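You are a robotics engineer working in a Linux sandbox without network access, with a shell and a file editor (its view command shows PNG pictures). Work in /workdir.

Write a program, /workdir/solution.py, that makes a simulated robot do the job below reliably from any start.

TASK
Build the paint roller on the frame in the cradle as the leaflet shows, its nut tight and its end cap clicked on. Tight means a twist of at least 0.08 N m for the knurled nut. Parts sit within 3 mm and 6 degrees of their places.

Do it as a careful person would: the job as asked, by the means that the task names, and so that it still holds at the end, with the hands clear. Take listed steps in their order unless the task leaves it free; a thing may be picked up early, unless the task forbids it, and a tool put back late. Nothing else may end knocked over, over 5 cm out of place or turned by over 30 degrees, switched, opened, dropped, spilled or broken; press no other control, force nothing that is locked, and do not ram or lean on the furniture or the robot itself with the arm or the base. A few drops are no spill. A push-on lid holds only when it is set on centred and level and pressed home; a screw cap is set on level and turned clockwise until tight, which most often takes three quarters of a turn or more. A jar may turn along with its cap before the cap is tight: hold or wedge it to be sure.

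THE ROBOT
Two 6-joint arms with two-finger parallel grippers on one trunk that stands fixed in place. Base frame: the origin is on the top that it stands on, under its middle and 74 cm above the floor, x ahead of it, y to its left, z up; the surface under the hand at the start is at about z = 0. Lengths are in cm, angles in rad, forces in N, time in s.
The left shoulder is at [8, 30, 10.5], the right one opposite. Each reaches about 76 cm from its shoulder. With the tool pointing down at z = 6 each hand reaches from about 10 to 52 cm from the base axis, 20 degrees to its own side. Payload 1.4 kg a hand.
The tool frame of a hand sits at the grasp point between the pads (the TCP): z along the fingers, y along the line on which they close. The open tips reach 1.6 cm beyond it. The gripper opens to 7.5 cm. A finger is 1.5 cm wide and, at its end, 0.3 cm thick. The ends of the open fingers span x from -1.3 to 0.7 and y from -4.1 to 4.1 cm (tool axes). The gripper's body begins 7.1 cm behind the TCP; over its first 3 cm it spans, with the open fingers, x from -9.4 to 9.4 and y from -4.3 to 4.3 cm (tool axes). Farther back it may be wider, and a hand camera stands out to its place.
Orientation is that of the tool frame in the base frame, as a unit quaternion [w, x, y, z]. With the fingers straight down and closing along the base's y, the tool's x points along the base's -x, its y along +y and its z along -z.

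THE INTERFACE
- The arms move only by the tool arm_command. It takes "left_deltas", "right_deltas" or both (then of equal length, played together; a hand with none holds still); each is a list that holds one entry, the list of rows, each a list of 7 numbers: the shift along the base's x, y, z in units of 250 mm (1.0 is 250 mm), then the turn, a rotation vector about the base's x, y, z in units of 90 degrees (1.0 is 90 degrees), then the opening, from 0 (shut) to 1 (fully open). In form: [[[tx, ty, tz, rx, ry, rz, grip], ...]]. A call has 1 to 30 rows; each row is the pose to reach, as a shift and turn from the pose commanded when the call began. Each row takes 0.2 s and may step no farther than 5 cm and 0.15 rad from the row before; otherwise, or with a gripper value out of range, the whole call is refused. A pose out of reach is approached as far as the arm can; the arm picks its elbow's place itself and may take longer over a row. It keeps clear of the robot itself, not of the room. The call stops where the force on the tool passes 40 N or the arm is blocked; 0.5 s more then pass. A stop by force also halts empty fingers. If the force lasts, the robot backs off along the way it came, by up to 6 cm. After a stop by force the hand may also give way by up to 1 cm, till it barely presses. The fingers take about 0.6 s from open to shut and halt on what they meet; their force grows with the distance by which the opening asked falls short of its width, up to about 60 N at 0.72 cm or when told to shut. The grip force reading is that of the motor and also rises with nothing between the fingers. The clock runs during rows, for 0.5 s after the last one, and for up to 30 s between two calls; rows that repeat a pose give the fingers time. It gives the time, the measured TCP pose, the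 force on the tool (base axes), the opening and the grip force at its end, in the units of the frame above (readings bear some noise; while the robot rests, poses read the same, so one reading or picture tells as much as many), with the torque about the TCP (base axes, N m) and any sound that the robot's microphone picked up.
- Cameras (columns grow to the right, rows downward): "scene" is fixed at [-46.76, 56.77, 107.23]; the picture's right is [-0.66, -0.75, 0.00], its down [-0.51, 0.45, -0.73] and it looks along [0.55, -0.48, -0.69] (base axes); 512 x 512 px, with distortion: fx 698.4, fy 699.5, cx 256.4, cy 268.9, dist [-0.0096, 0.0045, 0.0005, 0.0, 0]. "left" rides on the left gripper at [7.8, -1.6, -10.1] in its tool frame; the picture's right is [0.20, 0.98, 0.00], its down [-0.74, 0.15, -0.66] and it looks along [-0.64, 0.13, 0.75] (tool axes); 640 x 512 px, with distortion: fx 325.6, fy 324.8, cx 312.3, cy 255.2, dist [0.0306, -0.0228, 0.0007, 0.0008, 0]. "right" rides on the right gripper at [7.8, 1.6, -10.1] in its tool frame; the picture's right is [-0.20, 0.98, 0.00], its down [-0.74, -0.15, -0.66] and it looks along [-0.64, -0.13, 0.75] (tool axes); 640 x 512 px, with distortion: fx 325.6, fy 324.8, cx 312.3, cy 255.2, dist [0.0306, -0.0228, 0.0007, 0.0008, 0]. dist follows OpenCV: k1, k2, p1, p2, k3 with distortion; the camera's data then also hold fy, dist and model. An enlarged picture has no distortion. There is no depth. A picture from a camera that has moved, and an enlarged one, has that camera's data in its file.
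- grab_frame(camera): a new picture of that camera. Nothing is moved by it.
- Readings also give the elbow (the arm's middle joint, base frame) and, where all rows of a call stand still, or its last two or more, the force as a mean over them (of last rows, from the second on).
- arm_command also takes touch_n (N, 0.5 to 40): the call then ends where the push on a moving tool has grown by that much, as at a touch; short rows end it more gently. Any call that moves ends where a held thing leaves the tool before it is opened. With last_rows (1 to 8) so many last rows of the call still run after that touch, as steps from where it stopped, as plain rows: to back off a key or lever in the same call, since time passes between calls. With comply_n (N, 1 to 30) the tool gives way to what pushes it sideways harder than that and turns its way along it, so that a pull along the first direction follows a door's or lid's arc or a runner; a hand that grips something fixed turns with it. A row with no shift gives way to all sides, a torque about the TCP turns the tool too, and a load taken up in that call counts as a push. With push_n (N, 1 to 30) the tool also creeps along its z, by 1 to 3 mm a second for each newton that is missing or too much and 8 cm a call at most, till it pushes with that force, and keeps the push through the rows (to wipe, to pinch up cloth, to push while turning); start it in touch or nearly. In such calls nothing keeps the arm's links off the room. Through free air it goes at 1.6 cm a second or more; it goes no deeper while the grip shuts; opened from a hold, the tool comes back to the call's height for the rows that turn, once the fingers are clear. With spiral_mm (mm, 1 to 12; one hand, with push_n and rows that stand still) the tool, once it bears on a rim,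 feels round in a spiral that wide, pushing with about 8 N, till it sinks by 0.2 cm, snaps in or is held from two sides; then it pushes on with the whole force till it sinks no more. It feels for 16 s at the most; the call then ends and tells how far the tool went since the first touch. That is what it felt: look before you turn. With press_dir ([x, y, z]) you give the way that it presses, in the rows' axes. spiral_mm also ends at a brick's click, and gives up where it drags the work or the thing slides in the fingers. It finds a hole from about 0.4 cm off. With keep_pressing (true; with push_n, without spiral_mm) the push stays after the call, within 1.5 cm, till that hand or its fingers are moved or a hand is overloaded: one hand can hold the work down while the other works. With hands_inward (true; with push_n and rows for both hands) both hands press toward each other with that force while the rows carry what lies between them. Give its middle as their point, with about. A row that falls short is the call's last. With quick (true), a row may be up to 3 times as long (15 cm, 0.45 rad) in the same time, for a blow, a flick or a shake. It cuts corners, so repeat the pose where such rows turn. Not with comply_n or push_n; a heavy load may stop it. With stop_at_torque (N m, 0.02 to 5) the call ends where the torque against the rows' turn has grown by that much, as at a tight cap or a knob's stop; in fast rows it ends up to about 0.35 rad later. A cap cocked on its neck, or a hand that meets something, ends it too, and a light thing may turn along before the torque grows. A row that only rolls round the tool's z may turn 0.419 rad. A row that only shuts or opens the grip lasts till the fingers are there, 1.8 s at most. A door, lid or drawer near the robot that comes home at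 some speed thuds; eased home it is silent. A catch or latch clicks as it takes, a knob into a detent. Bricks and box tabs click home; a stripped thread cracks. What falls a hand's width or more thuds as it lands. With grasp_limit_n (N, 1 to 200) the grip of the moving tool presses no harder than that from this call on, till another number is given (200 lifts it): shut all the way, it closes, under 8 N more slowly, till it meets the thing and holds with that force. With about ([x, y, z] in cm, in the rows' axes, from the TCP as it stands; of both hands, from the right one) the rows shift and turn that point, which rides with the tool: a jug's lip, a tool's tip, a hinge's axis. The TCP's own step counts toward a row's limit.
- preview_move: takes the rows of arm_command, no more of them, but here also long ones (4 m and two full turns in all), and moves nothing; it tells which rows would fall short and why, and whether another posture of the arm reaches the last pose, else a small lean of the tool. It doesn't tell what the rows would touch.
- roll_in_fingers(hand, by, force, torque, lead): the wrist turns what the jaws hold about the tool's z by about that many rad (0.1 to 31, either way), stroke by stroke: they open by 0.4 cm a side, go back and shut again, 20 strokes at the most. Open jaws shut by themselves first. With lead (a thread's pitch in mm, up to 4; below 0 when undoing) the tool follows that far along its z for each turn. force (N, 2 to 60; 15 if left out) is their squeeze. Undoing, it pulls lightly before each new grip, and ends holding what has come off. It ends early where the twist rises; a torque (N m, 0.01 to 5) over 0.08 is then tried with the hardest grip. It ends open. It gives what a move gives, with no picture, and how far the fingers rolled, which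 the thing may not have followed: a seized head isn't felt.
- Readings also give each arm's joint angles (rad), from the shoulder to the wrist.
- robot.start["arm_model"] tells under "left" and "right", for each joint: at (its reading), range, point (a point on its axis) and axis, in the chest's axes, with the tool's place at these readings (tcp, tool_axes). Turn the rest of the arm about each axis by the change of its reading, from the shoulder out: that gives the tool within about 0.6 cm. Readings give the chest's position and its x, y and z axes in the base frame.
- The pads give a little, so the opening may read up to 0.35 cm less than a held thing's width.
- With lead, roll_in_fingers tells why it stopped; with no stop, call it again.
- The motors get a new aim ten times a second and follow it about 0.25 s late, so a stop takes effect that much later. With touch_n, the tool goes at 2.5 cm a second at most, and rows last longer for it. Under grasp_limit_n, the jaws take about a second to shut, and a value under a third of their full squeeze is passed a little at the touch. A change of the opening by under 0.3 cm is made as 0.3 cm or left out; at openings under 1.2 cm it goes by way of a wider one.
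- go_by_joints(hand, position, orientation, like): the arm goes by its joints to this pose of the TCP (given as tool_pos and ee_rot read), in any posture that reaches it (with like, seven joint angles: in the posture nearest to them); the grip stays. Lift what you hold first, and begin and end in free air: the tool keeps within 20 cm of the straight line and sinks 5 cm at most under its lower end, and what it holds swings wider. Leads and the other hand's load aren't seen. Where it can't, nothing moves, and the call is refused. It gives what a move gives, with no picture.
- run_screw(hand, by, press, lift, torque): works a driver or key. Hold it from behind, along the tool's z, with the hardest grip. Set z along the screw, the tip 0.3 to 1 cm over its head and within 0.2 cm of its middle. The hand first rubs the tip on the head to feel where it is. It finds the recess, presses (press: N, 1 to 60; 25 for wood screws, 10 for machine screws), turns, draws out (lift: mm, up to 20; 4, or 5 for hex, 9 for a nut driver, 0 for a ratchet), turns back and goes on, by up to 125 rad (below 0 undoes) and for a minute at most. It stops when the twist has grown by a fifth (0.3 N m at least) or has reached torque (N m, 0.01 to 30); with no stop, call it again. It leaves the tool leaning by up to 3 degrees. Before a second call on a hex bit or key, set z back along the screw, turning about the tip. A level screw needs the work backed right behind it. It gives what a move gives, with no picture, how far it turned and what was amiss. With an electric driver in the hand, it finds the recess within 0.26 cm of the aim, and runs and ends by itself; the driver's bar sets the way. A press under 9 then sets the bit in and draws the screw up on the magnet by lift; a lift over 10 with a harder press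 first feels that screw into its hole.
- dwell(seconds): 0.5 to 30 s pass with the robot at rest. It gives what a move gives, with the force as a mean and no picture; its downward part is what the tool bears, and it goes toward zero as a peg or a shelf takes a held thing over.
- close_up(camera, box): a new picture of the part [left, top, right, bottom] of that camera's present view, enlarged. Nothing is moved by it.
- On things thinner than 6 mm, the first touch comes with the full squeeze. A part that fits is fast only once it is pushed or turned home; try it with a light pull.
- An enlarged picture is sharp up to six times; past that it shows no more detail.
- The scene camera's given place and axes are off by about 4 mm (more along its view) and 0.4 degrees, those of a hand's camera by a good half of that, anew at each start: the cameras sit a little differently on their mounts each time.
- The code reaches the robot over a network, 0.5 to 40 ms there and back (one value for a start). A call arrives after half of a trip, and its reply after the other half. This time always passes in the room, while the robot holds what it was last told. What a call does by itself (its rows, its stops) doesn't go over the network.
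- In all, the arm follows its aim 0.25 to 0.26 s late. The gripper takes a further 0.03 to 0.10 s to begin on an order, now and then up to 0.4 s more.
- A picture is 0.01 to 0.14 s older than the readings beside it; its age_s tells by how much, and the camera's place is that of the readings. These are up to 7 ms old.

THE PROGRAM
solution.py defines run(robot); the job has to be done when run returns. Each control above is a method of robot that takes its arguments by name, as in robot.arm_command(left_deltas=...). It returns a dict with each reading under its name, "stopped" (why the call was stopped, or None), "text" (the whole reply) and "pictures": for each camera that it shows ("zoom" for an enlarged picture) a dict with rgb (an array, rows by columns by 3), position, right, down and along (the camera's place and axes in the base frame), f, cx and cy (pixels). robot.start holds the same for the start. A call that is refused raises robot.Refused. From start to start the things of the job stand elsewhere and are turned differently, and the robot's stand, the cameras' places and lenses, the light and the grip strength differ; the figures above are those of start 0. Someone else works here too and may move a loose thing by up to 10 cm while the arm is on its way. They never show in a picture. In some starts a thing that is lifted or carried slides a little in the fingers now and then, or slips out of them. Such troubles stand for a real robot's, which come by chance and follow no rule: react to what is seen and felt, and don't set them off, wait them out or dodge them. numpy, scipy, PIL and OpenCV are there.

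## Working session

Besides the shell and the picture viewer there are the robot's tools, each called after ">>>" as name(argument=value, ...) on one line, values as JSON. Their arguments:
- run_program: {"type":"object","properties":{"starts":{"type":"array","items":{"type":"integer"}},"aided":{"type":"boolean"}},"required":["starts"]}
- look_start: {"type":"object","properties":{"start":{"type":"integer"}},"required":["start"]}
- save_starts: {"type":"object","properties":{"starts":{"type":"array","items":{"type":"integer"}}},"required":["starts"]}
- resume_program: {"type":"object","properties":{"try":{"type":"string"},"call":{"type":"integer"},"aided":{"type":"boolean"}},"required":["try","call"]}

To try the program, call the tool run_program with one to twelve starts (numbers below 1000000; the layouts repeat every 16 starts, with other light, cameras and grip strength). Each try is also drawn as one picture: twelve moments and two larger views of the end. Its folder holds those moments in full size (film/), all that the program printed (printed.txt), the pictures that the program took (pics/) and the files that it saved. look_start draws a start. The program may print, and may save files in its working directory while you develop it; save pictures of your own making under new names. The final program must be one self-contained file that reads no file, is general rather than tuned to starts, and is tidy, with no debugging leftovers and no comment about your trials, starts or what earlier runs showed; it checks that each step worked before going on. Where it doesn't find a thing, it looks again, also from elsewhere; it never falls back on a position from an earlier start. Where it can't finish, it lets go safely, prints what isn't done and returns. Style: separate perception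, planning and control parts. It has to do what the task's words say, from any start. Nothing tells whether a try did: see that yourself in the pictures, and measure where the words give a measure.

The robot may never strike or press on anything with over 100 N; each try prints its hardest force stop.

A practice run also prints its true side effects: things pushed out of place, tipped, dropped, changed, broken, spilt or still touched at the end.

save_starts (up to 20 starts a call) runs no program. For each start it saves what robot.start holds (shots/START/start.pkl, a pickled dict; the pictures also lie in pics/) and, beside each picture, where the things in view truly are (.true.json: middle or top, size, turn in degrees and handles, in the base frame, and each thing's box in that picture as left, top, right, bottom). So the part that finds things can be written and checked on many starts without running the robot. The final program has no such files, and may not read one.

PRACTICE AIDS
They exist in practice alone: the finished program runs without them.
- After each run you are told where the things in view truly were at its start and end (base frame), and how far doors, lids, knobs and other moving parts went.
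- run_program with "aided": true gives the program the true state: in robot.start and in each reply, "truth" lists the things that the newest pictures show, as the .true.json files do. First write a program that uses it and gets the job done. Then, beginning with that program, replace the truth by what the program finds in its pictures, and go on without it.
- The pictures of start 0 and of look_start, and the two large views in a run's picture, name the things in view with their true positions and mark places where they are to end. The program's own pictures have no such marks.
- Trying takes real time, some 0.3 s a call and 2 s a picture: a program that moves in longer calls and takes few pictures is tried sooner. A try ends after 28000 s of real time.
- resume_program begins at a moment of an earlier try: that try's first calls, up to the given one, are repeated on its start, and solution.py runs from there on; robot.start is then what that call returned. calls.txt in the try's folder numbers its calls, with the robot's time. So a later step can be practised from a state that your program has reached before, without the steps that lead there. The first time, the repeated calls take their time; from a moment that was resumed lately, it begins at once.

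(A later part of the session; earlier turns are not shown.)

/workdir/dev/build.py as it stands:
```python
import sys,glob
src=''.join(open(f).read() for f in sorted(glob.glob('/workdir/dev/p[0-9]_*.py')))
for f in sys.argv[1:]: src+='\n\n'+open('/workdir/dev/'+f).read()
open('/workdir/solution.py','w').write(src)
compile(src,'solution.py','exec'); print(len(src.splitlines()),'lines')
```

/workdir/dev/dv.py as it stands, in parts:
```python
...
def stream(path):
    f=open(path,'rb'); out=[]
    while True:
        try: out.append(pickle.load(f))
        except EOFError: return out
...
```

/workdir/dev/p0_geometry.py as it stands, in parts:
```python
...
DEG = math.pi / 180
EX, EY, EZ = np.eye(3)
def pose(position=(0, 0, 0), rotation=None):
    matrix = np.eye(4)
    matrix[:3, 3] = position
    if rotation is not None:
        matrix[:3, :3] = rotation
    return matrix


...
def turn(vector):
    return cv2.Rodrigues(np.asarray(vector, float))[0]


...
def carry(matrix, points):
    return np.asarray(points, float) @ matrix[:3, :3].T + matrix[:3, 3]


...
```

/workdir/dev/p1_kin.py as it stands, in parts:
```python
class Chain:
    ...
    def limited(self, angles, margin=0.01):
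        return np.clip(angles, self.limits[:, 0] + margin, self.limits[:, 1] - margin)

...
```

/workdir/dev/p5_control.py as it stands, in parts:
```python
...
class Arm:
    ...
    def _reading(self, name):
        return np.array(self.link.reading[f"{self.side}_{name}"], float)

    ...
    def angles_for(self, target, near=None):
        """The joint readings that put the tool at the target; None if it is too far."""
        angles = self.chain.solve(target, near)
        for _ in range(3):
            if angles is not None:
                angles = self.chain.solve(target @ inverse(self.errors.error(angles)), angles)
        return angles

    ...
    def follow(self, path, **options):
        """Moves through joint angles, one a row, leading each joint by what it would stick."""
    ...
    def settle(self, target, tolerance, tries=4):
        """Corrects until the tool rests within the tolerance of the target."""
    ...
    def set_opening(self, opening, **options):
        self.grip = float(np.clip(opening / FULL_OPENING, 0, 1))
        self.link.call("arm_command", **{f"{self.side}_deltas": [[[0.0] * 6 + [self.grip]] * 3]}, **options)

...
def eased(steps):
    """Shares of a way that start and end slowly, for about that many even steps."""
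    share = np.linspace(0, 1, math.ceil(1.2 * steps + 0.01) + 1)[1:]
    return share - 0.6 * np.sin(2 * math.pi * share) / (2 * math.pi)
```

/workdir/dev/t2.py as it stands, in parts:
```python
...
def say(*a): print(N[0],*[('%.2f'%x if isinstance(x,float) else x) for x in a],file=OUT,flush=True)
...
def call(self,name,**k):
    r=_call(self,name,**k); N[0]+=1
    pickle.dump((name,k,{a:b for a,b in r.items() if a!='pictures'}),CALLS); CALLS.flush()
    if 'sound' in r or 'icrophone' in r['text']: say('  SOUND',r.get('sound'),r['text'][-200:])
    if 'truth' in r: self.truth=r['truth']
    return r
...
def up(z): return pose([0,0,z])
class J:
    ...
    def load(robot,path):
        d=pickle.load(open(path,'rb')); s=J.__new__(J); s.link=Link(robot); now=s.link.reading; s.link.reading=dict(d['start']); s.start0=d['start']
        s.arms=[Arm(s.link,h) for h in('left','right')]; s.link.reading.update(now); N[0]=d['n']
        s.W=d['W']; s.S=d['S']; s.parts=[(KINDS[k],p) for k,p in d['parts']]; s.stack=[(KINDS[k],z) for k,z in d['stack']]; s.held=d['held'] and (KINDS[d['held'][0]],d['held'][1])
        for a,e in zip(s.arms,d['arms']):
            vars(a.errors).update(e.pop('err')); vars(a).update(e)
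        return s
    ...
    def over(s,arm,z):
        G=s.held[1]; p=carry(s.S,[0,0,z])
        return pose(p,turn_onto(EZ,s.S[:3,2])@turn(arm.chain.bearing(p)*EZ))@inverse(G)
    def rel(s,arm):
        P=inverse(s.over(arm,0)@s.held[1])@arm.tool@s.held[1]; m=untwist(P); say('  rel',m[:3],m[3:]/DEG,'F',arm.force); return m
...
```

View /workdir/start0/pics/000_scene.png

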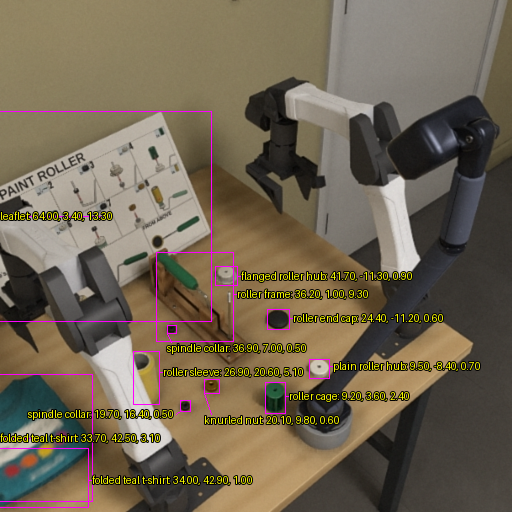

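```bash
cd /workdir; sed -n 150,260p runs/011_start7/out.txt | cut -c1-150; for r in 016 018; do echo == $r; cat runs/${r}_start7/out.txt | cut -c1-220 | head -40; done
```

```text
130   rel [ 0.08 -0.03 15.81] [-0.04  0.19 -0.01] F [2.  1.9 1.7]
130 down to 7.35 seat 6.70
131 None
131   rel [-0.08  0.07 12.98] [ 0.    0.05 -0.16] F [2.1 2.9 2.2]
132 None
132   rel [ 0.01 -0.1  10.21] [ 0.03 -0.38 -0.25] F [0.9 2.6 1.1]
133 None
133   rel [-0.01  0.15  7.29] [0.14 0.14 0.12] F [0.  0.1 0.8]
134 see cage 0.70 [-0.   -0.    0.01] [-0.03 -0.09 -0.  ]
134   inhand [1.04 0.01 3.24] [-0.32 -0.   -0.95] 3.46
137 sight right 0.82 [-0.03  0.01 -0.04] [ 0.11 -0.11  0.03]
138 see cage 0.83 [-0.04  0.09  0.16] [ 1.22  0.12 -0.  ]
138 truth [([24.9, 0.9, 9.0], 1), ([36.1, 1.0, 9.3], 1)]
138 SAVED 2
139 grasp plain hub 3.71 -30.00
142 go right 27 None margin 40.40 [-0.29  0.1  -0.01] [-0.35 -0.52  0.25]
143 sight right 0.87 [-0.16 -0.08 -0.08] [ 0.08 -0.18 -0.37]
144 see plain hub 0.86 [ 0.1  -0.07  0.09] [-0.37  0.19 -0.  ]
146 see plain hub 0.83 [-0.16  0.16 -0.03] [-0.47  0.21 -0.  ]
146   at [-0.12 -0.27 -0.72] [ 0.25  0.09 -0.3 ] [0.  0.  0.9]
148 see plain hub 0.84 [ 0.01 -0.03 -0.  ] [-0.48  0.29 -0.  ]
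148   at [0.05 0.06 0.05] [-0.19  0.3  -0.11] [0.6 0.4 0.6]
149 shut 3.56 31.80
151 see plain hub 0.77 [-0.01  0.02  0.07] [-0.04  0.29  0.  ]
151   inhand [0.24 0.02 1.76] [-0.28  0.   -0.96] 3.56
152 go right 25 None margin 9.60 [0.24 0.16 0.04] [0.14 1.66 0.23]
153 sight right 0.82 [ 0.16 -0.06  0.07] [-0.09  0.41  0.22]
154 spindle 0.60 [-0.01 -0.25 16.39] [ 1.28 -0.14  0.  ]
155 see plain hub 0.75 [-0.01 -0.    0.  ] [-0.04  0.08 -0.  ]
155   inhand [0.24 0.02 1.76] [-0.28  0.   -0.96] 3.56
157 sight right 0.84 [-0.02  0.05 -0.  ] [-0.13 -0.12 -0.05]
157   rel [ 0.35  0.08 16.95] [ 0.27 -1.21  0.23] F [2.2 2.9 1.9]
159 sight right 0.83 [-0.   -0.    0.01] [ 0.06 -0.03  0.05]
159   rel [-0.03  0.02 16.96] [ 0.27  0.51 -0.36] F [2.  2.5 1.9]
160 spindle 0.85 [-0.12 -0.17 16.39] [ 0.83 -0.22 -0.  ]
160   rel [-0.05 -0.13 16.96] [ 0.58  0.17 -0.45] F [2.  2.5 1.9]
162 sight right 0.87 [-0.    0.05 -0.04] [-0.06 -0.   -0.16]
163 see plain hub 0.77 [-0.  0.  0.] [-0.01  0.03  0.  ]
163   inhand [0.24 0.02 1.75] [-0.28  0.   -0.96] 3.56
163   rel [-0.12  0.01 15.8 ] [-0.35 -0.35  0.03] F [2.4 2.3 1.7]
163 down to 11.65 seat 11.50
164 None
164   rel [-0.04 -0.12 14.41] [-0.06  0.04 -0.36] F [-0.1  0.8  0.5]
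165 None
165   rel [ 0.1   0.16 13.14] [0.02 0.09 0.17] F [0.  1.8 1. ]
166 None
166   rel [-0.04 -0.01 11.7 ] [-0.03  0.13 -0.2 ] F [0.6 2.9 4.7]
167 see plain hub 0.82 [-0.01  0.    0.01] [ 0.01  0.1  -0.  ]
167   inhand [0.26 0.02 1.74] [-0.28  0.   -0.96] 3.56
170 sight right 0.83 [-0.02  0.   -0.04] [ 0.   -0.16  0.06]
171 see plain hub 0.82 [-0.06  0.04  0.2 ] [0.79 0.09 0.  ]
171 truth [([24.8, 0.9, 12.1], 1), ([36.1, 1.0, 9.3], 1)]
171 SAVED 3
172 go right 22 None margin 5.43 [ 0.4   0.18 -0.17] [0.05 1.41 0.04]
173 grasp collar 2.25 30.00
176 go left 18 None margin 38.68 [0.42 0.31 0.19] [-0.51  0.72 -0.35]
177 sight left 0.78 [ 0.   -0.04 -0.06] [ 0.03 -0.2  -0.07]
178 see collar 0.88 [0.04 0.01 0.04] [ 0.18  0.07 -0.  ]
180 see collar 0.85 [-0.13 -0.16 -0.09] [ 0.28  0.1  -0.  ]
180   at [-0.4  -0.14 -0.67] [ 0.34 -0.29  0.5 ] [-0.8 -0.1  0.6]
182 see collar 0.83 [ 0.02 -0.01 -0.01] [ 0.28  0.14 -0.  ]
182   at [0.04 0.03 0.  ] [ 0.05 -0.06  0.08] [-0.2  0.1  0.5]
183 shut 1.64 32.00
185 see collar 0.94 [-0.02  0.01  0.07] [ 0.14  0.15 -0.  ]
185   inhand [0.25 0.01 1.76] [-0.28 -0.   -0.96] 1.64
186 go left 21 None margin 9.36 [ 0.02 -0.09  0.25] [ 0.07  0.26 -0.23]
187 sight left 0.77 [ 0.08  0.11 -0.05] [-0.04  0.26 -0.08]
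188 spindle 0.92 [-0.13 -0.11 16.4 ] [ 0.59 -0.18 -0.  ]
189 see collar 0.92 [ 0.01  0.   -0.01] [0.05 0.04 0.  ]
189   inhand [0.24 0.01 1.77] [-0.28 -0.   -0.96] 1.64
191 sight left 0.77 [ 0.06 -0.05 -0.12] [0.36 0.05 0.1 ]
191   rel [-0.04 -0.09 17.16] [-0.49 -0.23 -0.87] F [ 1.7 -2.2  2.7]
192 spindle 0.94 [-0.1  -0.12 16.4 ] [ 0.62 -0.14 -0.  ]
192   rel [-0.06 -0.11 17.16] [-0.47 -0.28 -0.89] F [ 1.7 -2.2  2.7]
194 sight left 0.81 [-0.   -0.02 -0.05] [ 0.2  -0.06  0.19]
195 see collar 0.92 [ 0.  0. -0.] [ 0.   -0.01  0.  ]
195   inhand [0.24 0.01 1.77] [-0.28 -0.   -0.96] 1.64
195   rel [-0.08 -0.01 15.82] [-0.02  0.3  -0.31] F [ 2.1 -1.7  1.6]
195 down to 13.05 seat 12.90
196 None
196   rel [-0.13 -0.01 14.94] [ 0.1  -0.18 -0.35] F [ 1.5 -2.1  0.7]
197 None
197   rel [ 0.07  0.05 13.99] [-0.22 -0.19  0.12] F [-0.9  0.2  2.6]
198 None
198   rel [-0.   -0.06 13.14] [ 0.18  0.13 -0.17] F [ 1.1 -1.9  2.7]
199 see collar 0.71 [-0.02 -0.    0.01] [ 0.01  0.17 -0.  ]
199   inhand [0.26 0.01 1.75] [-0.28 -0.   -0.96] 1.64
202 sight left 0.76 [-0.02  0.05 -0.01] [-0.09 -0.2  -0.22]
203 see collar 0.65 [-0.11 -0.13  0.45] [ 1.82 -0.11 -0.02]
203 truth [([24.9, 1.0, 4.4], 1), ([24.9, 0.8, 13.3], 1), ([36.1, 1.0, 9.3], 1)]
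203 SAVED 4
204 go left 18 None margin 4.39 [ 0.12  0.09 -0.09] [-0.5   0.47 -0.49]
205 grasp nut 2.55 0.00
208 go right 13 None margin 47.43 [-0.12  0.06 -0.06] [-0.07 -0.44  0.34]
209 sight right 0.83 [-0.02 -0.29  0.09] [ 0.54 -0.24 -0.01]
210 see nut 0.78 [-0.08 -0.19  0.32] [-0.1   0.16  0.  ]
212 see nut 0.84 [ 0.   -0.01 -0.07] [-0.2   0.16 -0.  ]
212   at [-0.03  0.07 -0.67] [ 0.1   0.31 -0.31] [ 0.5 -0.1  0.6]
214 see nut 0.82 [-0.02  0.02 -0.03] [-0.21  0.11  0.  ]
214   at [-0.01  0.01 -0.  ] [0.13 0.06 0.05] [-0.2 -0.5  1.8]
215 shut 2.32 31.60
217 see nut 0.86 [0.09 0.04 0.06] [-0.07  0.15 -0.  ]
217   inhand [0.19 0.04 1.81] [-0.28  0.   -0.96] 2.32
218 go right 13 None margin 11.09 [0.09 0.06 0.  ] [-0.17  0.4   0.18]
219 sight right 0.83 [ 0.04  0.01 -0.04] [-0.11  0.08  0.07]
220 spindle 0.85 [ 0.05 -0.19 16.4 ] [1.02 0.19 0.  ]
221 see nut 0.85 [-0.01  0.    0.  ] [-0.01  0.01 -0.  ]
221   inhand [0.2  0.04 1.81] [-0.28  0.   -0.96] 2.32
223 sight right 0.84 [0.01 0.02 0.04] [-0.22  0.2   0.03]
223   rel [-0.18  0.07 16.8 ] [-0.01  0.52 -0.21] F [1.6 1.4 0.9]
224 spindle 0.73 [-0.01 -0.16 16.4 ] [0.83 0.12 0.  ]
== 016
344 2.44 9.60
344    margin 8.41
346   rel [ 0.06  0.11 14.1 ] [ 0.64  0.7  62.96] F [2.8 3.1 3.3]
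346 None ([24.8, 1.1, 14.5], 33.0, 1) [0.02 0.01 0.1 ] 2.44 9.60
346    margin 9.51
348   rel [-0.01 -0.07 14.08] [ 0.73  0.77 55.54] F [2.5 2.1 3.5]
348 None ([24.8, 1.1, 14.5], 31.0, 1) [ 0.   -0.01  0.08] 2.44 9.10
348    margin 11.63
350   rel [-0.07  0.07 14.07] [ 0.45  0.62 49.95] F [-0.9 -0.6 -3.1]
350 None ([24.8, 1.0, 14.5], 30.0, 0) [-0.03  0.    0.07] 2.38 13.40
350    margin 13.65
352   rel [-0.03  0.03 14.11] [ 0.66  0.44 44.14] F [ 1.3  2.5 -0.4]
352 None ([24.8, 1.1, 14.5], 25.0, 0) [0.03 0.03 0.16] 2.38 13.50
352    margin 15.08
354   rel [-0.04  0.   14.17] [ 0.61  0.19 37.81] F [1.7 2.5 0.6]
354 None ([24.8, 1.1, 14.5], 20.0, 0) [-0.02 -0.02  0.14] 2.38 13.30
354    margin 16.73
356   rel [-0.06  0.05 14.13] [ 0.2   0.45 31.9 ] F [1.4 2.1 0.9]
356 None ([24.8, 1.1, 14.5], 15.0, 0) [-0.01 -0.04  0.2 ] 2.38 13.30
356    margin 17.89
358   rel [-0.    0.05 14.1 ] [ 0.36  0.46 26.11] F [2.1 3.1 0.4]
358 None ([24.8, 1.2, 14.5], 11.0, 1) [ 0.   -0.03  0.25] 2.40 13.60
358    margin 18.82
360   rel [-0.04  0.01 14.17] [ 0.37  0.55 19.95] F [1.9 1.9 0.2]
360 None ([24.8, 1.2, 14.5], 11.0, 1) [0.02 0.   0.22] 2.44 15.40
360    margin 19.36
362   rel [-0.14 -0.05 14.12] [ 0.38  0.23 13.24] F [-0.2  1.  -0.8]
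362 None ([24.8, 0.9, 14.5], 11.0, 1) [0.   0.   0.16] 2.44 16.60
362    margin 20.62
364   rel [-0.03  0.03 14.17] [-0.08  0.16  7.57] F [ 1.4  0.6 -1.6]
364 None ([24.9, 0.9, 14.6], 12.0, 1) [0.01 0.08 0.08] 2.42 14.70
364    margin 20.95
366   rel [-0.01  0.03 14.06] [0.01 0.02 1.67] F [ 2.3  2.6 -0.1]
366 None ([24.8, 0.8, 14.5], 12.0, 1) [-0.01  0.05  0.16] 2.38 13.10
366    margin 21.33
368   rel [ 0.07 -0.02 14.35] [-0.28 -0.27 -3.65] F [-0.2 -1.5 -3.5]
368 None ([24.9, 0.9, 14.8], 11.0, 1) [0.05 0.03 0.24] 2.40 13.30
== 018
442 sight right 0.84 [ 0.02  0.06 -0.04] [-0.04  0.03 -0.23]
442   rel [-0.14  0.04 15.93] [ 0.11  0.2  -0.38] F [2.2 2.6 2.4]
444 sight right 0.83 [-0.01 -0.04 -0.01] [ 0.05 -0.09  0.14]
444   rel [-0.13  0.05 15.89] [ 0.06 -0.15 -0.37] F [1.2 1.7 5.4]
444 [('sleeve', [25.0, 0.8, 10.3], 1), ('nd cap', [25.0, 0.7, 16.2], 1)] [] ['stopped', 'text', 't', 'truth', 'pictures']
446 sight right 0.84 [-0.01  0.01 -0.02] [-0.   -0.11 -0.02]
446   rel [-0.12  0.05 15.9 ] [ 0.06 -0.26 -0.36] F [1.3 0.8 7.6]
446 [('sleeve', [25.0, 0.8, 10.3], 1), ('nd cap', [25.0, 0.8, 16.2], 1)] [] ['stopped', 'text', 't', 'truth', 'pictures']
448 sight right 0.86 [-0.    0.   -0.02] [-0.02  0.01  0.06]
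448   rel [-0.13  0.05 15.87] [ 0.05 -0.77 -0.36] F [0.4 1.  9. ]
448 [('sleeve', [25.0, 0.8, 10.3], 1), ('nd cap', [25.0, 0.8, 16.2], 1)] [] ['stopped', 'text', 't', 'truth', 'pictures']
450 sight right 0.85 [ 0.    0.03 -0.03] [-0.07 -0.09 -0.04]
450   rel [-0.04  0.1  15.86] [ 0.03 -1.21 -0.4 ] F [-0.8 -0.1 13. ]
450 [('sleeve', [25.0, 0.9, 10.3], 1), ('nd cap', [25.0, 0.8, 16.2], 1)] [] ['stopped', 'text', 't', 'truth', 'pictures']
452 sight right 0.85 [-0.05  0.1   0.03] [ 0.03 -0.09 -0.26]
452   rel [ 0.26  0.25 15.75] [ 0.06 -2.04 -0.45] F [ 0.   0.1 14.9]
452 [('sleeve', [25.0, 1.1, 10.3], 1), ('nd cap', [25.0, 1.1, 16.2], 1)] [] ['stopped', 'text', 't', 'truth', 'pictures']
454 sight right 0.84 [-0.03  0.05  0.06] [ 0.21 -0.09 -0.01]
454   rel [ 0.38  0.33 15.57] [ 0.19 -2.45 -0.46] F [-2.8  0.3 15.7]
454 [('sleeve', [25.0, 1.2, 10.3], 1), ('nd cap', [25.0, 1.2, 16.1], 1)] ['heard: snap'] ['stopped', 'text', 't', 'heard', 'truth', 'pictures']
456 sight right 0.84 [-0.    0.02 -0.02] [ 0.14 -0.13  0.03]
456   rel [ 0.42  0.36 15.5 ] [ 0.16 -2.64 -0.52] F [-3.1 -1.  19.2]
456 [('sleeve', [25.0, 1.2, 10.3], 1), ('nd cap', [25.0, 1.3, 16.1], 1)] [] ['stopped', 'text', 't', 'truth', 'pictures']
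458 sight right 0.85 [-0.01  0.    0.02] [-0.02 -0.15 -0.07]
458   rel [ 0.46  0.38 15.45] [ 0.15 -3.04 -0.55] F [-3.7 -1.4 20.9]
458 [('sleeve', [25.0, 1.2, 10.3], 1), ('nd cap', [25.0, 1.3, 16.1], 1)] [] ['stopped', 'text', 't', 'truth', 'pictures']
460 sight right 0.84 [-0.04  0.02 -0.11] [ 0.   -0.08  0.1 ]
460   rel [ 0.5   0.41 15.44] [ 0.16 -3.39 -0.6 ] F [-3.5 -2.8 22.5]
460 [('sleeve', [25.0, 1.2, 10.3], 2), ('nd cap', [25.0, 1.4, 16.1], 1)] [] ['stopped', 'text', 't', 'truth', 'pictures']
461 see end cap 0.56 [-0.04  0.01  0.11] [-1.08  4.59 -0.  ]
461   inhand [0.23 0.03 1.74] [-0.35  0.02 -0.94] 4.48
464 sight right 0.85 [ 0.01 -0.05  0.02] [0.07 0.04 0.07]
464   rel [ 0.44  0.43 15.59] [-0.79  1.3  -0.59] F [-2.  -2.6 22.5]
467 sight right 0.82 [0.08 0.06 0.08] [-0.44  0.36 -0.08]
467 [('sleeve', [25.0, 0.8, 10.3], 1), ('nd cap', [25.0, 0.7, 16.1], 1)]
468 see end cap 0.65 [-0.02  0.11  0.39] [ 0.5  -0.42 -0.  ]
471 go right 19 None margin 5.49 [ 0.15 -0.09  0.07] [-0.42  0.25  0.46]
473 {'stopped': None, 'text': "left hand would fall short: row 2 (row 2: the arm would meet the robot's body; short by 4.0 cm and 0.0 rad; no clear posture reaches the last pose from here; it does with the tool turned by
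474 {'stopped': None, 'text': 'every row is in reach', 'every row is in reach': ''}
475 {'stopped': None, 'text': 'every row is in reach', 'every row is in reach': ''}
```

```bash
cd /workdir; cat > /tmp/lay.py <<'E'
import pickle,glob,json
for s in range(16):
    T={}
    for f in glob.glob(f'/workdir/shots/{s}/pics/*.true.json')+glob.glob(f'/workdir/shots/{s}/*.true.json'):
        d=json.load(open(f)); d=d if isinstance(d,list) else d.get('things',d)
        for t in d: T[(t['name'],tuple(t['centre']))]=t
    print(s,' '.join('%s(%.0f,%.0f)'%(n.replace('roller ','').replace('spindle ','')[:4],c[0],c[1]) for (n,c),t in sorted(T.items()) if 'shirt' not in n))
E
python3 /tmp/lay.py; tail -25 runs/018_start7/solution.py; tail -22 runs/016_start7/solution.py
```

```text
0 flan(42,-11) knur(20,10) leaf(64,3) plai(10,-8) cage(9,4) end (24,-11) fram(36,1) slee(27,21) coll(20,16) coll(37,7)
1 flan(30,26) knur(36,-14) leaf(65,-1) plai(32,11) cage(25,9) end (10,5) fram(36,1) slee(16,23) coll(8,-4) coll(39,13)
2 flan(37,-12) knur(10,-17) leaf(57,6) plai(29,-7) cage(32,10) end (40,-26) fram(31,1) slee(12,-6) coll(16,22) coll(20,-6)
3 flan(35,12) knur(43,-7) leaf(62,-4) plai(13,-8) cage(27,11) end (33,-17) fram(36,1) slee(15,11) coll(17,-18) coll(36,-27)
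4 flan(22,8) knur(25,-16) leaf(64,-12) plai(15,2) cage(45,15) end (20,-28) fram(36,1) slee(30,11) coll(24,20) coll(31,-30)
5 flan(14,5) knur(23,15) leaf(64,2) plai(42,9) cage(38,-8) end (41,-24) fram(36,1) slee(23,25) coll(25,-15) coll(36,22)
6 flan(32,16) knur(42,-9) leaf(64,-4) plai(28,-21) cage(26,26) end (15,5) fram(36,1) slee(17,24) coll(35,-9) coll(46,18)
7 flan(14,6) knur(28,-12) leaf(63,2) plai(40,-11) cage(20,-11) end (29,-22) fram(36,1) slee(18,16) coll(38,-18) coll(40,10)
8 flan(29,13) knur(13,-12) leaf(62,-2) plai(46,10) cage(20,-12) end (29,-30) fram(36,1) slee(42,23) coll(17,3) coll(27,-14)
9 flan(36,18) knur(37,-16) leaf(64,1) plai(25,15) cage(15,10) end (9,-6) fram(36,1) slee(28,26) coll(18,-2) coll(39,-7)
10 flan(33,14) knur(39,-6) leaf(62,-0) plai(25,-20) cage(21,14) end (13,-1) fram(36,1) slee(12,8) coll(37,-11) coll(48,18)
11 flan(36,17) knur(31,-8) leaf(63,5) plai(23,-16) cage(10,1) end (44,-18) fram(36,1) slee(45,16) coll(24,17) coll(37,-6)
12 flan(14,-10) knur(40,-8) leaf(61,-3) plai(44,13) cage(22,16) end (33,-29) fram(36,1) slee(14,8) coll(31,27) coll(34,-6)
13 flan(25,19) knur(45,-26) leaf(66,2) cage(15,4) end (24,-23) fram(36,1) slee(36,16) coll(20,-6) coll(47,15)
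14 flan(28,20) knur(17,2) leaf(64,3) plai(27,-10) cage(42,12) end (37,-17) fram(36,1) slee(18,20) coll(24,13) coll(27,-16)
15 flan(38,22) knur(27,-16) leaf(66,-1) plai(39,-7) cage(33,-8) end (8,-12) fram(36,1) slee(41,12) coll(20,14) coll(33,-17)
def arc(arm,T,p,a0,a1,dz=0,step=.1):
    path=[arm.angles]
    for sh in eased(abs(a1-a0)/step):
        path.append(arm.angles_for(up(dz*sh)@pose(p)@pose((0,0,0),turn((a0+(a1-a0)*sh)*EZ))@pose(-p)@T,path[-1]))
    say('   margin',min(arm.chain.margin(q) for q in path)/DEG)
    return [arm.chain.limited(q) for q in path[1:]]
def tt(j,*names): return [(t['name'][-6:],t['centre'],t['tilt']) for t in j.link.truth if any(n in t['name'] for n in names)]
def run(robot):
    j=J.load(robot,'/workdir/runs/017_start7/state_cap.pkl'); arm=j.arms[1]; o=j.arms[0]; N[0]=440
    o.set_opening(7.5)
    j.sight(arm); j.rel(arm)
    for i in range(9):
        r=j.link.call('arm_command',right_deltas=[[[0,0,-.2/25,0,0,0,0]]*2]); j.sight(arm); j.rel(arm); say(tt(j,'cap','sleeve'),[l for l in r['text'].split('\n') if not l.startswith(('left','right','chest','t:'))],[k for k in r if not k.startswith(('left','right','chest'))])
        if arm.force[2]>30: break
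    j.inhand(arm,.1,1)
    keep(o.look(carry(j.S,[0,0,16]),9),o,'x')
    arm.move(up(.1)@arm.tool); j.sight(arm); j.rel(arm)
    arm.set_opening(7); j.held=None; arm.move(up(3)@arm.tool); j.sight(arm); say(tt(j,'cap','sleeve'))
    j.see(arm,CAP,j.S@up(15.4),spread_about(np.eye(4),(.1,.1,.3),(1*DEG,1*DEG,0)))
    j.go(arm,arm.park)
    keep(o.look(carry(j.S,[0,0,16]),9),o,'x')
    for p,d in (([17.9,15.9,0],0),([17.9,15.9,0],60),([17.9,15.9,0],-60),([9.2,3.6,0],0)):
        p=np.array(p); T=grasp_pose(SLEEVE,p,o.chain.bearing(p)+d*DEG,25*DEG)
        r=j.link.call('preview_move',left_deltas=[[o._row(o.read,o.chain.forward(o.angles_for(up(z)@T))[0]) for z in (10,0)]])
        say({k:v for k,v in r.items() if k not in ('pictures','truth')})
        T=arm.tool; arm.move(up(19.5-T[2,3])@T); s.sight(arm)
        P,sup=s.see(arm,k,s.W@up(seat),spread_about(np.eye(4),(.05,.05,.3),(1*DEG,1*DEG,0)),s.covers(arm)+[(SPINDLE,s.S)])
        s.stack.append((k,seat)); say('truth',[(t['centre'],t['tilt']) for t in s.link.truth if NAMES.get(t['name']) is k or 'frame' in t['name']])


def tn(j): return [(t['centre'],t['yaw'],t['tilt']) for t in j.link.truth if 'nut' in t['name'] or 'frame' in t['name'] or ('collar' in t['name'] and t['centre'][2]>10)]
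def arc(arm,T,p,a0,a1,dz=0,step=.1):
    path=[arm.angles]
    for sh in eased(abs(a1-a0)/step):
        path.append(arm.angles_for(up(dz*sh)@pose(p)@pose((0,0,0),turn((a0+(a1-a0)*sh)*EZ))@pose(-p)@T,path[-1]))
    say('   margin',min(arm.chain.margin(q) for q in path)/DEG)
    return [arm.chain.limited(q) for q in path[1:]]
def run(robot):
    j=J.load(robot,'/workdir/runs/015_start7/state_tight.pkl'); arm=j.arms[1]; o=j.arms[0]; N[0]=343
    S=carry(j.S,[0,0,15]); z=14.13; A=68*DEG; T=j.over(arm,z); arm.wound=-arm.wound
    j.link.call('dwell',seconds=1); say(arm.opening,j.link.reading['right_grasp_force'])
    a=A
    for i in range(12):
        b=a-6*DEG
        st=arm.follow(arc(arm,T,S,a,b,step=.05)); a=b; j.link.call('grab_frame',camera='right'); m=j.rel(arm); say(st,tn(j)[1],arm._reading('moment'),arm.opening,j.link.reading['right_grasp_force'])
        if st: break
    keep(o.look(S,7),o,'x')
```

```bash
cd /workdir; for r in 013 014 015; do echo == $r; awk '/^def run/,0' runs/${r}_start7/solution.py | cut -c1-260; done; tail -30 runs/015_start7/out.txt | cut -c1-200; python3 - <<'E'
import sys; sys.path.insert(0,'/workdir/dev')
from dv import *
for r in ('011','015','017'):
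    for i,(n,k,rep) in enumerate(stream(f'/workdir/runs/{r}_start7/calls.pkl')):
        if 'heard' in rep or rep.get('stopped'): print(r,i,n,rep.get('heard'),rep.get('stopped'))
import json
for s in range(16):
    for f in glob.glob(f'/workdir/shots/{s}/pics/*scene*.true.json'):
        d=json.load(open(f)); d=d if isinstance(d,list) else d.get('things',d)
        print(s,[(t['centre'],t['size'],t['yaw']) for t in d if 'leaf' in t['name']])
for f in sorted(glob.glob('/workdir/runs/020_*/log.pkl')):
    st,log=pickle.load(open(f,'rb')); tr={(t['name'],tuple(t['centre'])) for r in [st]+[e['reading'] for e in log] for t in r['truth']}; print(len(tr),end=' ')
E
```

```text
== 013
def run(robot):
    j=J.load(robot,'/workdir/runs/012_start7/state_set.pkl'); arm=j.arms[1]; o=j.arms[0]
    S=carry(j.S,[0,0,15])
    j.sight(arm); j.rel(arm)
    for i in range(4):
        arm.move(up(-.25)@arm.tool); j.sight(arm); m=j.rel(arm); say(tn(j))
        if arm.force[2]>6: break
    keep(o.look(S,7),o,'x')
    z=m[2]
    T=j.over(arm,z)
    st=arm.follow(arc(arm,T,S,0,-55*DEG),stop_at_torque=.15); j.sight(arm); m=j.rel(arm); say(st,tn(j),arm._reading('moment'))
    for i in range(8):
        arm.set_opening(3.5)
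        arm.follow(arc(arm,T,S,-55*DEG,55*DEG)); j.sight(arm); j.rel(arm); say('open',tn(j))
        arm.set_opening(0,grasp_limit_n=15); say('shut',arm.opening,arm.force,arm._reading('moment'))
        st=arm.follow(arc(arm,T,S,55*DEG,-55*DEG),stop_at_torque=.15); j.sight(arm); m=j.rel(arm); say(st,tn(j),arm._reading('moment'))
        if st: break
    keep(o.look(S,7),o,'x')
== 014
def run(robot):
    j=J.load(robot,'/workdir/runs/012_start7/state_set.pkl'); arm=j.arms[1]; o=j.arms[0]; N[0]=294
    S=carry(j.S,[0,0,15]); z=14.45; A=68*DEG
    j.sight(arm); j.rel(arm)
    for i in range(22):
        arm.set_opening(3.5); T=j.over(arm,z)
        arm.follow(arc(arm,T,S,-A if i else -55*DEG,A,step=.13))
        arm.set_opening(0,grasp_limit_n=15); say('shut',arm.opening,arm.force,arm._reading('moment'))
        st=arm.follow(arc(arm,T,S,A,-A,step=.13),stop_at_torque=.15); j.link.call('grab_frame',camera='right'); m=j.rel(arm); say(st,tn(j),arm._reading('moment'))
        z=max(z-.035,13.8)
        if st:
            j.save(f'tight'); break
    keep(o.look(S,7),o,'x')
== 015
def run(robot):
    j=J.load(robot,'/workdir/runs/012_start7/state_set.pkl'); arm=j.arms[1]; o=j.arms[0]; N[0]=294
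    S=carry(j.S,[0,0,15]); z=14.45; A=68*DEG
    j.sight(arm); j.rel(arm)
    for i in range(22):
        arm.set_opening(3.5); T=j.over(arm,z)
        arm.follow(arc(arm,T,S,-A if i else -55*DEG,A,step=.1))
        arm.set_opening(0,grasp_limit_n=15); say('shut',arm.opening,arm.force,arm._reading('moment'))
        st=arm.follow(arc(arm,T,S,A,-A,step=.1),stop_at_torque=.15); j.link.call('grab_frame',camera='right'); m=j.rel(arm); say(st,tn(j),arm._reading('moment'))
        z=max(z-.035,13.8)
        if st:
            j.save(f'tight'); break
    keep(o.look(S,7),o,'x')
318 shut 2.38 [-0.7 -1.5 -0.3] [ 0.01 -0.02 -0.06]
318    margin 8.10
320   rel [-0.02  0.07 14.26] [ -0.39  -1.56 -67.26] F [1.3 1.8 4.5]
320 None [([24.9, 0.9, 13.3], -69.0, 1), ([24.9, 0.9, 14.6], -143.0, 1), ([36.2, 1.0, 9.3], 0.0, 1)] [-0.03  0.02  0.04]
321    margin 7.54
323 shut 2.42 [-1.6 -1.2  0.8] [-0.01 -0.03 -0.01]
323    margin 8.18
325   rel [ 0.05  0.23 14.2 ] [ -0.38  -1.57 -67.37] F [-0.8 -2.7 -0.3]
325 None [([24.9, 0.9, 13.3], -69.0, 1), ([24.9, 0.9, 14.6], 82.0, 1), ([36.2, 1.0, 9.3], 0.0, 1)] [0.   0.03 0.05]
326    margin 7.62
328 shut 2.38 [-0.7 -1.3 -0.5] [ 0.02 -0.02 -0.03]
328    margin 8.27
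330   rel [ 0.06  0.17 14.17] [ -0.56  -1.6  -67.27] F [-1.  -3.  -0.7]
330 None [([24.9, 0.9, 13.3], -69.0, 1), ([25.0, 0.9, 14.5], -53.0, 1), ([36.2, 1.0, 9.3], 0.0, 1)] [0.05 0.   0.06]
331    margin 7.71
333 shut 2.42 [-2.1 -2.4 -0.3] [ 0.02 -0.08 -0.05]
333    margin 7.91
335   rel [ 0.11  0.1  14.24] [ -0.65  -1.13 -67.55] F [-1.9 -3.2 -0.6]
335 None [([25.0, 0.9, 13.4], -69.0, 0), ([25.0, 0.9, 14.6], 172.0, 0), ([36.2, 1.0, 9.3], 0.0, 0)] [ 0.05 -0.02  0.06]
336    margin 7.80
338 shut 2.38 [0.4 0.9 2.1] [ 0.   -0.01  0.01]
338    margin 8.44
340   rel [ 0.04  0.09 14.1 ] [ -0.84  -1.58 -67.18] F [-0.4  0.3  0.1]
340 None [([24.9, 0.9, 13.3], -69.0, 1), ([24.9, 0.9, 14.5], 38.0, 1), ([36.2, 1.0, 9.3], 0.0, 1)] [ 0.05 -0.01  0.06]
341    margin 7.88
343 shut 2.44 [-1.  -1.5  0.1] [ 0.   -0.02 -0.02]
343    margin 8.53
345   rel [-0.94  1.58 14.28] [  2.21   2.24 -54.06] F [0.3 1.1 1.5]
345 stopped in row 25 (right hand): the held thing left the tool; the commanded pose is now the measured one [([25.0, 1.2, 13.4], -69.0, 1), ([25.1, 1.2, 14.5], 11.0, 1), ([36.3, 1.0, 9.3], 0.0, 1)] [
345 SAVED tight
015 49 arm_command None stopped in row 25 (right hand): the held thing left the tool; the commanded pose is now the measured one
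0 [([64.0, 3.4, 13.3], [42.0, 19.3, 26.5], -87.0)]
1 [([65.1, -1.1, 13.3], [42.0, 19.3, 26.5], -92.0)]
2 [([57.2, 5.7, 13.3], [42.0, 19.3, 26.5], -99.0)]
3 [([61.8, -4.5, 13.3], [42.0, 19.3, 26.5], -85.0)]
4 [([63.6, -11.7, 13.3], [42.0, 19.3, 26.5], -95.0)]
5 [([64.3, 2.0, 13.3], [42.0, 19.3, 26.5], -95.0)]
6 [([64.1, -4.1, 13.3], [42.0, 19.3, 26.5], -85.0)]
7 [([63.4, 2.4, 13.3], [42.0, 19.3, 26.5], -96.0)]
8 [([62.0, -2.4, 13.3], [42.0, 19.3, 26.5], -94.0)]
9 [([63.8, 1.1, 13.3], [42.0, 19.3, 26.5], -89.0)]
10 [([61.7, -0.1, 13.3], [42.0, 19.3, 26.5], -88.0)]
11 [([63.1, 5.3, 13.3], [42.0, 19.3, 26.5], -86.0)]
12 [([60.6, -3.4, 13.3], [42.0, 19.3, 26.5], -93.0)]
13 [([65.5, 2.4, 13.3], [42.0, 19.3, 26.5], -89.0)]
14 [([63.5, 3.1, 13.3], [42.0, 19.3, 26.5], -81.0)]
15 [([65.8, -0.9, 13.3], [42.0, 19.3, 26.5], -90.0)]
12 12 12 12 12 12 12 12 
```

```bash
cd /workdir; cat > dev/r.py <<'E'
def tn(j): return [(t['centre'],t['yaw'],t['tilt']) for t in j.link.truth if 'nut' in t['name']]
def arc(arm,T,p,a0,a1,dz=0,step=.1):
    path=[arm.angles]
    for sh in eased(abs(a1-a0)/step):
        path.append(arm.angles_for(up(dz*sh)@pose(p)@pose((0,0,0),turn((a0+(a1-a0)*sh)*EZ))@pose(-p)@T,path[-1]))
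    return [arm.chain.limited(q) for q in path[1:]]
def run(robot):
    j=J.load(robot,'/workdir/runs/015_start7/state_tight.pkl'); arm=j.arms[1]; o=j.arms[0]; N[0]=343
    S=carry(j.S,[0,0,15]); z=14.05; A=68*DEG; T=j.over(arm,z); arm.wound=-arm.wound
    arm.set_opening(0,grasp_limit_n=30); say(arm.opening,j.link.reading['right_grasp_force'],arm._reading('moment'))
    st=arm.follow(arc(arm,T,S,A,-A,step=.1),stop_at_torque=.05); say(st,arm._reading('moment')); j.link.call('grab_frame',camera='right'); m=j.rel(arm); say(tn(j))
    j.link.call('dwell',seconds=1); say(arm._reading('moment'))
    arm.set_opening(4.5); say('open',arm._reading('moment')); arm.follow(arc(arm,T,S,m[5],A)); arm.settle(pose(S)@pose((0,0,0),turn(A*EZ))@pose(-S)@T,.12)
    arm.set_opening(0,grasp_limit_n=60); a=A; say('shut',arm.opening,arm._reading('moment'))
    for i in range(16):
        b=a-6*DEG
        st=arm.follow(arc(arm,T,S,a,b,step=.05)); a=b; h=j.link.reading.pop('heard',None); M=arm._reading('moment'); j.link.call('grab_frame',camera='right'); m=j.rel(arm); say(st,h,tn(j),M,arm.opening)
        if st or h: break
E
python3 dev/build.py t2.py r.py
```

```text
1098 lines
```

>>> resume_program(try="015_start7", call=343, aided=true)

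```text
start 7: the program ran to its end; ended at 632 s after 43 calls; force stops 0; side effects: roller nut is still touched; picture: runs/021_start7/film.png
truly, at the start (base frame, cm): spindle collar middle [38.5, -17.6, 0.5], turned -133.0 degrees; spindle collar middle [40.1, 10.5, 0.5], turned -13.0 degrees; flanged roller hub middle [13.8, 5.9, 0.9], turned -9.0 degrees; roller cage middle [19.9, -11.2, 2.4], turned -117.0 degrees; plain roller hub middle [39.6, -10.9, 0.7], turned -58.0 degrees; roller sleeve middle [17.9, 15.9, 5.1], turned 11.0 degrees; knurled nut middle [28.2, -11.7, 0.6], turned -8.0 degrees; roller end cap middle [29.1, -22.4, 0.6], turned 113.0 degrees; folded teal t-shirt middle [33.7, 42.5, 3.1], turned -89.0 degrees; folded teal t-shirt middle [34.0, 42.9, 1.0], turned -91.0 degrees; roller frame middle [36.2, 1.0, 9.3], turned 0.0 degrees; leaflet middle [63.4, 2.4, 13.3], turned -96.0 degrees
truly, at the end (base frame, cm): spindle collar middle [24.8, 0.8, 13.3], turned -69.0 degrees; flanged roller hub middle [24.9, 1.0, 5.7], turned 12.0 degrees; roller cage middle [24.8, 0.9, 9.0], turned -111.0 degrees; plain roller hub middle [24.8, 0.8, 12.1], turned 1.0 degrees; roller sleeve middle [17.9, 15.9, 5.1], turned 11.0 degrees; knurled nut middle [24.8, 0.8, 14.5], turned 12.0 degrees; roller end cap middle [29.1, -22.4, 0.6], turned 113.0 degrees; roller frame middle [36.1, 0.9, 9.3], turned 0.0 degrees; folded teal t-shirt middle [33.7, 42.5, 3.1], turned -89.0 degrees; folded teal t-shirt middle [34.0, 42.9, 1.0], turned -91.0 degrees; leaflet middle [63.4, 2.4, 13.3], turned -96.0 degrees
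```

```bash
cd /workdir; cut -c1-200 runs/021_start7/out.txt
```

```text
344 2.40 26.70 [0.01 0.03 0.  ]
345 stopped in row 7 (right hand): the torque grew by the amount asked; the commanded pose is now the measured one [ 0.01  0.06 -0.13]
346   rel [ 0.07 -0.   14.06] [ 0.33  0.02 54.71] F [-1.1 -2.  -0.4]
346 [([24.9, 1.0, 14.5], 25.0, 1)]
347 [ 0.04  0.   -0.12]
348 open [ 0.    0.   -0.04]
354 shut 2.32 [ 0.05 -0.04  0.05]
356   rel [-0.05  0.02 14.24] [ 0.24 -0.   62.71] F [2.1 1.5 7.4]
356 None None [([24.9, 0.9, 14.5], 20.0, 1)] [-0.12  0.1   0.19] 2.32
358   rel [ 0.16 -0.06 14.21] [ 0.83  0.32 56.35] F [0.8 1.6 9.7]
358 None None [([24.9, 1.1, 14.4], 14.0, 1)] [-0.09 -0.15  0.19] 2.32
360   rel [ 0.29  0.14 14.16] [-0.13 -0.56 52.06] F [1.5 0.2 9.7]
360 None None [([24.9, 1.3, 14.4], 11.0, 2)] [-0.05  0.18  0.63] 2.34
362   rel [ 0.24  0.03 14.05] [ 0.57 -0.32 43.1 ] F [0.9 1.3 7.4]
362 None None [([24.9, 1.3, 14.4], 11.0, 2)] [ 0.05 -0.01  0.46] 2.38
364   rel [ 0.23  0.06 14.06] [ 0.93  0.18 37.44] F [0.1 0.4 8.6]
364 None None [([24.9, 1.3, 14.4], 11.0, 1)] [ 0.09 -0.18  0.29] 2.36
366   rel [ 0.22  0.09 14.04] [ 0.34 -0.54 31.54] F [1.  2.8 8.4]
366 None None [([24.9, 1.2, 14.4], 11.0, 1)] [ 0.06 -0.1   0.28] 2.34
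368   rel [ 0.21 -0.02 14.03] [ 0.57 -0.17 27.09] F [0.2 3.8 7.5]
368 None None [([24.9, 1.2, 14.4], 11.0, 1)] [ 0.03 -0.2   0.46] 2.32
370   rel [ 0.21  0.03 14.02] [ 0.55 -0.17 20.68] F [0.2 2.2 4. ]
370 None None [([24.9, 1.2, 14.5], 11.0, 1)] [ 0.1  -0.14  0.62] 2.36
372   rel [-0.02 -0.03 14.02] [ 0.39  0.56 12.51] F [-0.4 -0.1  5.2]
372 None None [([24.9, 1.2, 14.4], 11.0, 1)] [ 0.1  -0.17  0.43] 2.38
374   rel [-0.24 -0.16 14.02] [0.13 0.35 6.92] F [2.4 2.9 7.9]
374 None None [([24.9, 0.8, 14.4], 12.0, 1)] [-0.02 -0.09  0.3 ] 2.36
376   rel [-0.07  0.03 14.02] [0.16 0.21 1.43] F [2.6 3.2 7.5]
376 None None [([24.9, 0.8, 14.4], 12.0, 1)] [-0.05 -0.06  0.3 ] 2.32
378   rel [ 0.   -0.1  14.03] [ 0.39  0.1  -2.84] F [2.3 2.1 4.8]
378 None None [([24.9, 0.8, 14.5], 12.0, 1)] [-0.03 -0.07  0.59] 2.32
380   rel [-0.08  0.03 14.01] [-0.07  0.1  -9.69] F [1.  0.4 2.5]
380 None None [([24.9, 0.9, 14.5], 11.0, 1)] [ 0.   -0.06  0.62] 2.36
382   rel [-0.17  0.04 14.  ] [  0.24   0.4  -17.36] F [2.  1.8 5.7]
382 None None [([24.9, 0.9, 14.4], 11.0, 1)] [-0.02 -0.12  0.42] 2.38
384   rel [-0.18 -0.03 13.99] [  0.16   0.26 -22.97] F [ 0.1 -2.8  0.6]
384 None None [([24.9, 0.8, 14.5], 12.0, 1)] [0.06 0.03 0.33] 2.36
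386   rel [-0.05 -0.01 13.98] [  0.01  -0.04 -28.72] F [1.9 0.4 0.6]
386 None None [([24.8, 0.8, 14.5], 12.0, 1)] [0.06 0.   0.29] 2.32
```

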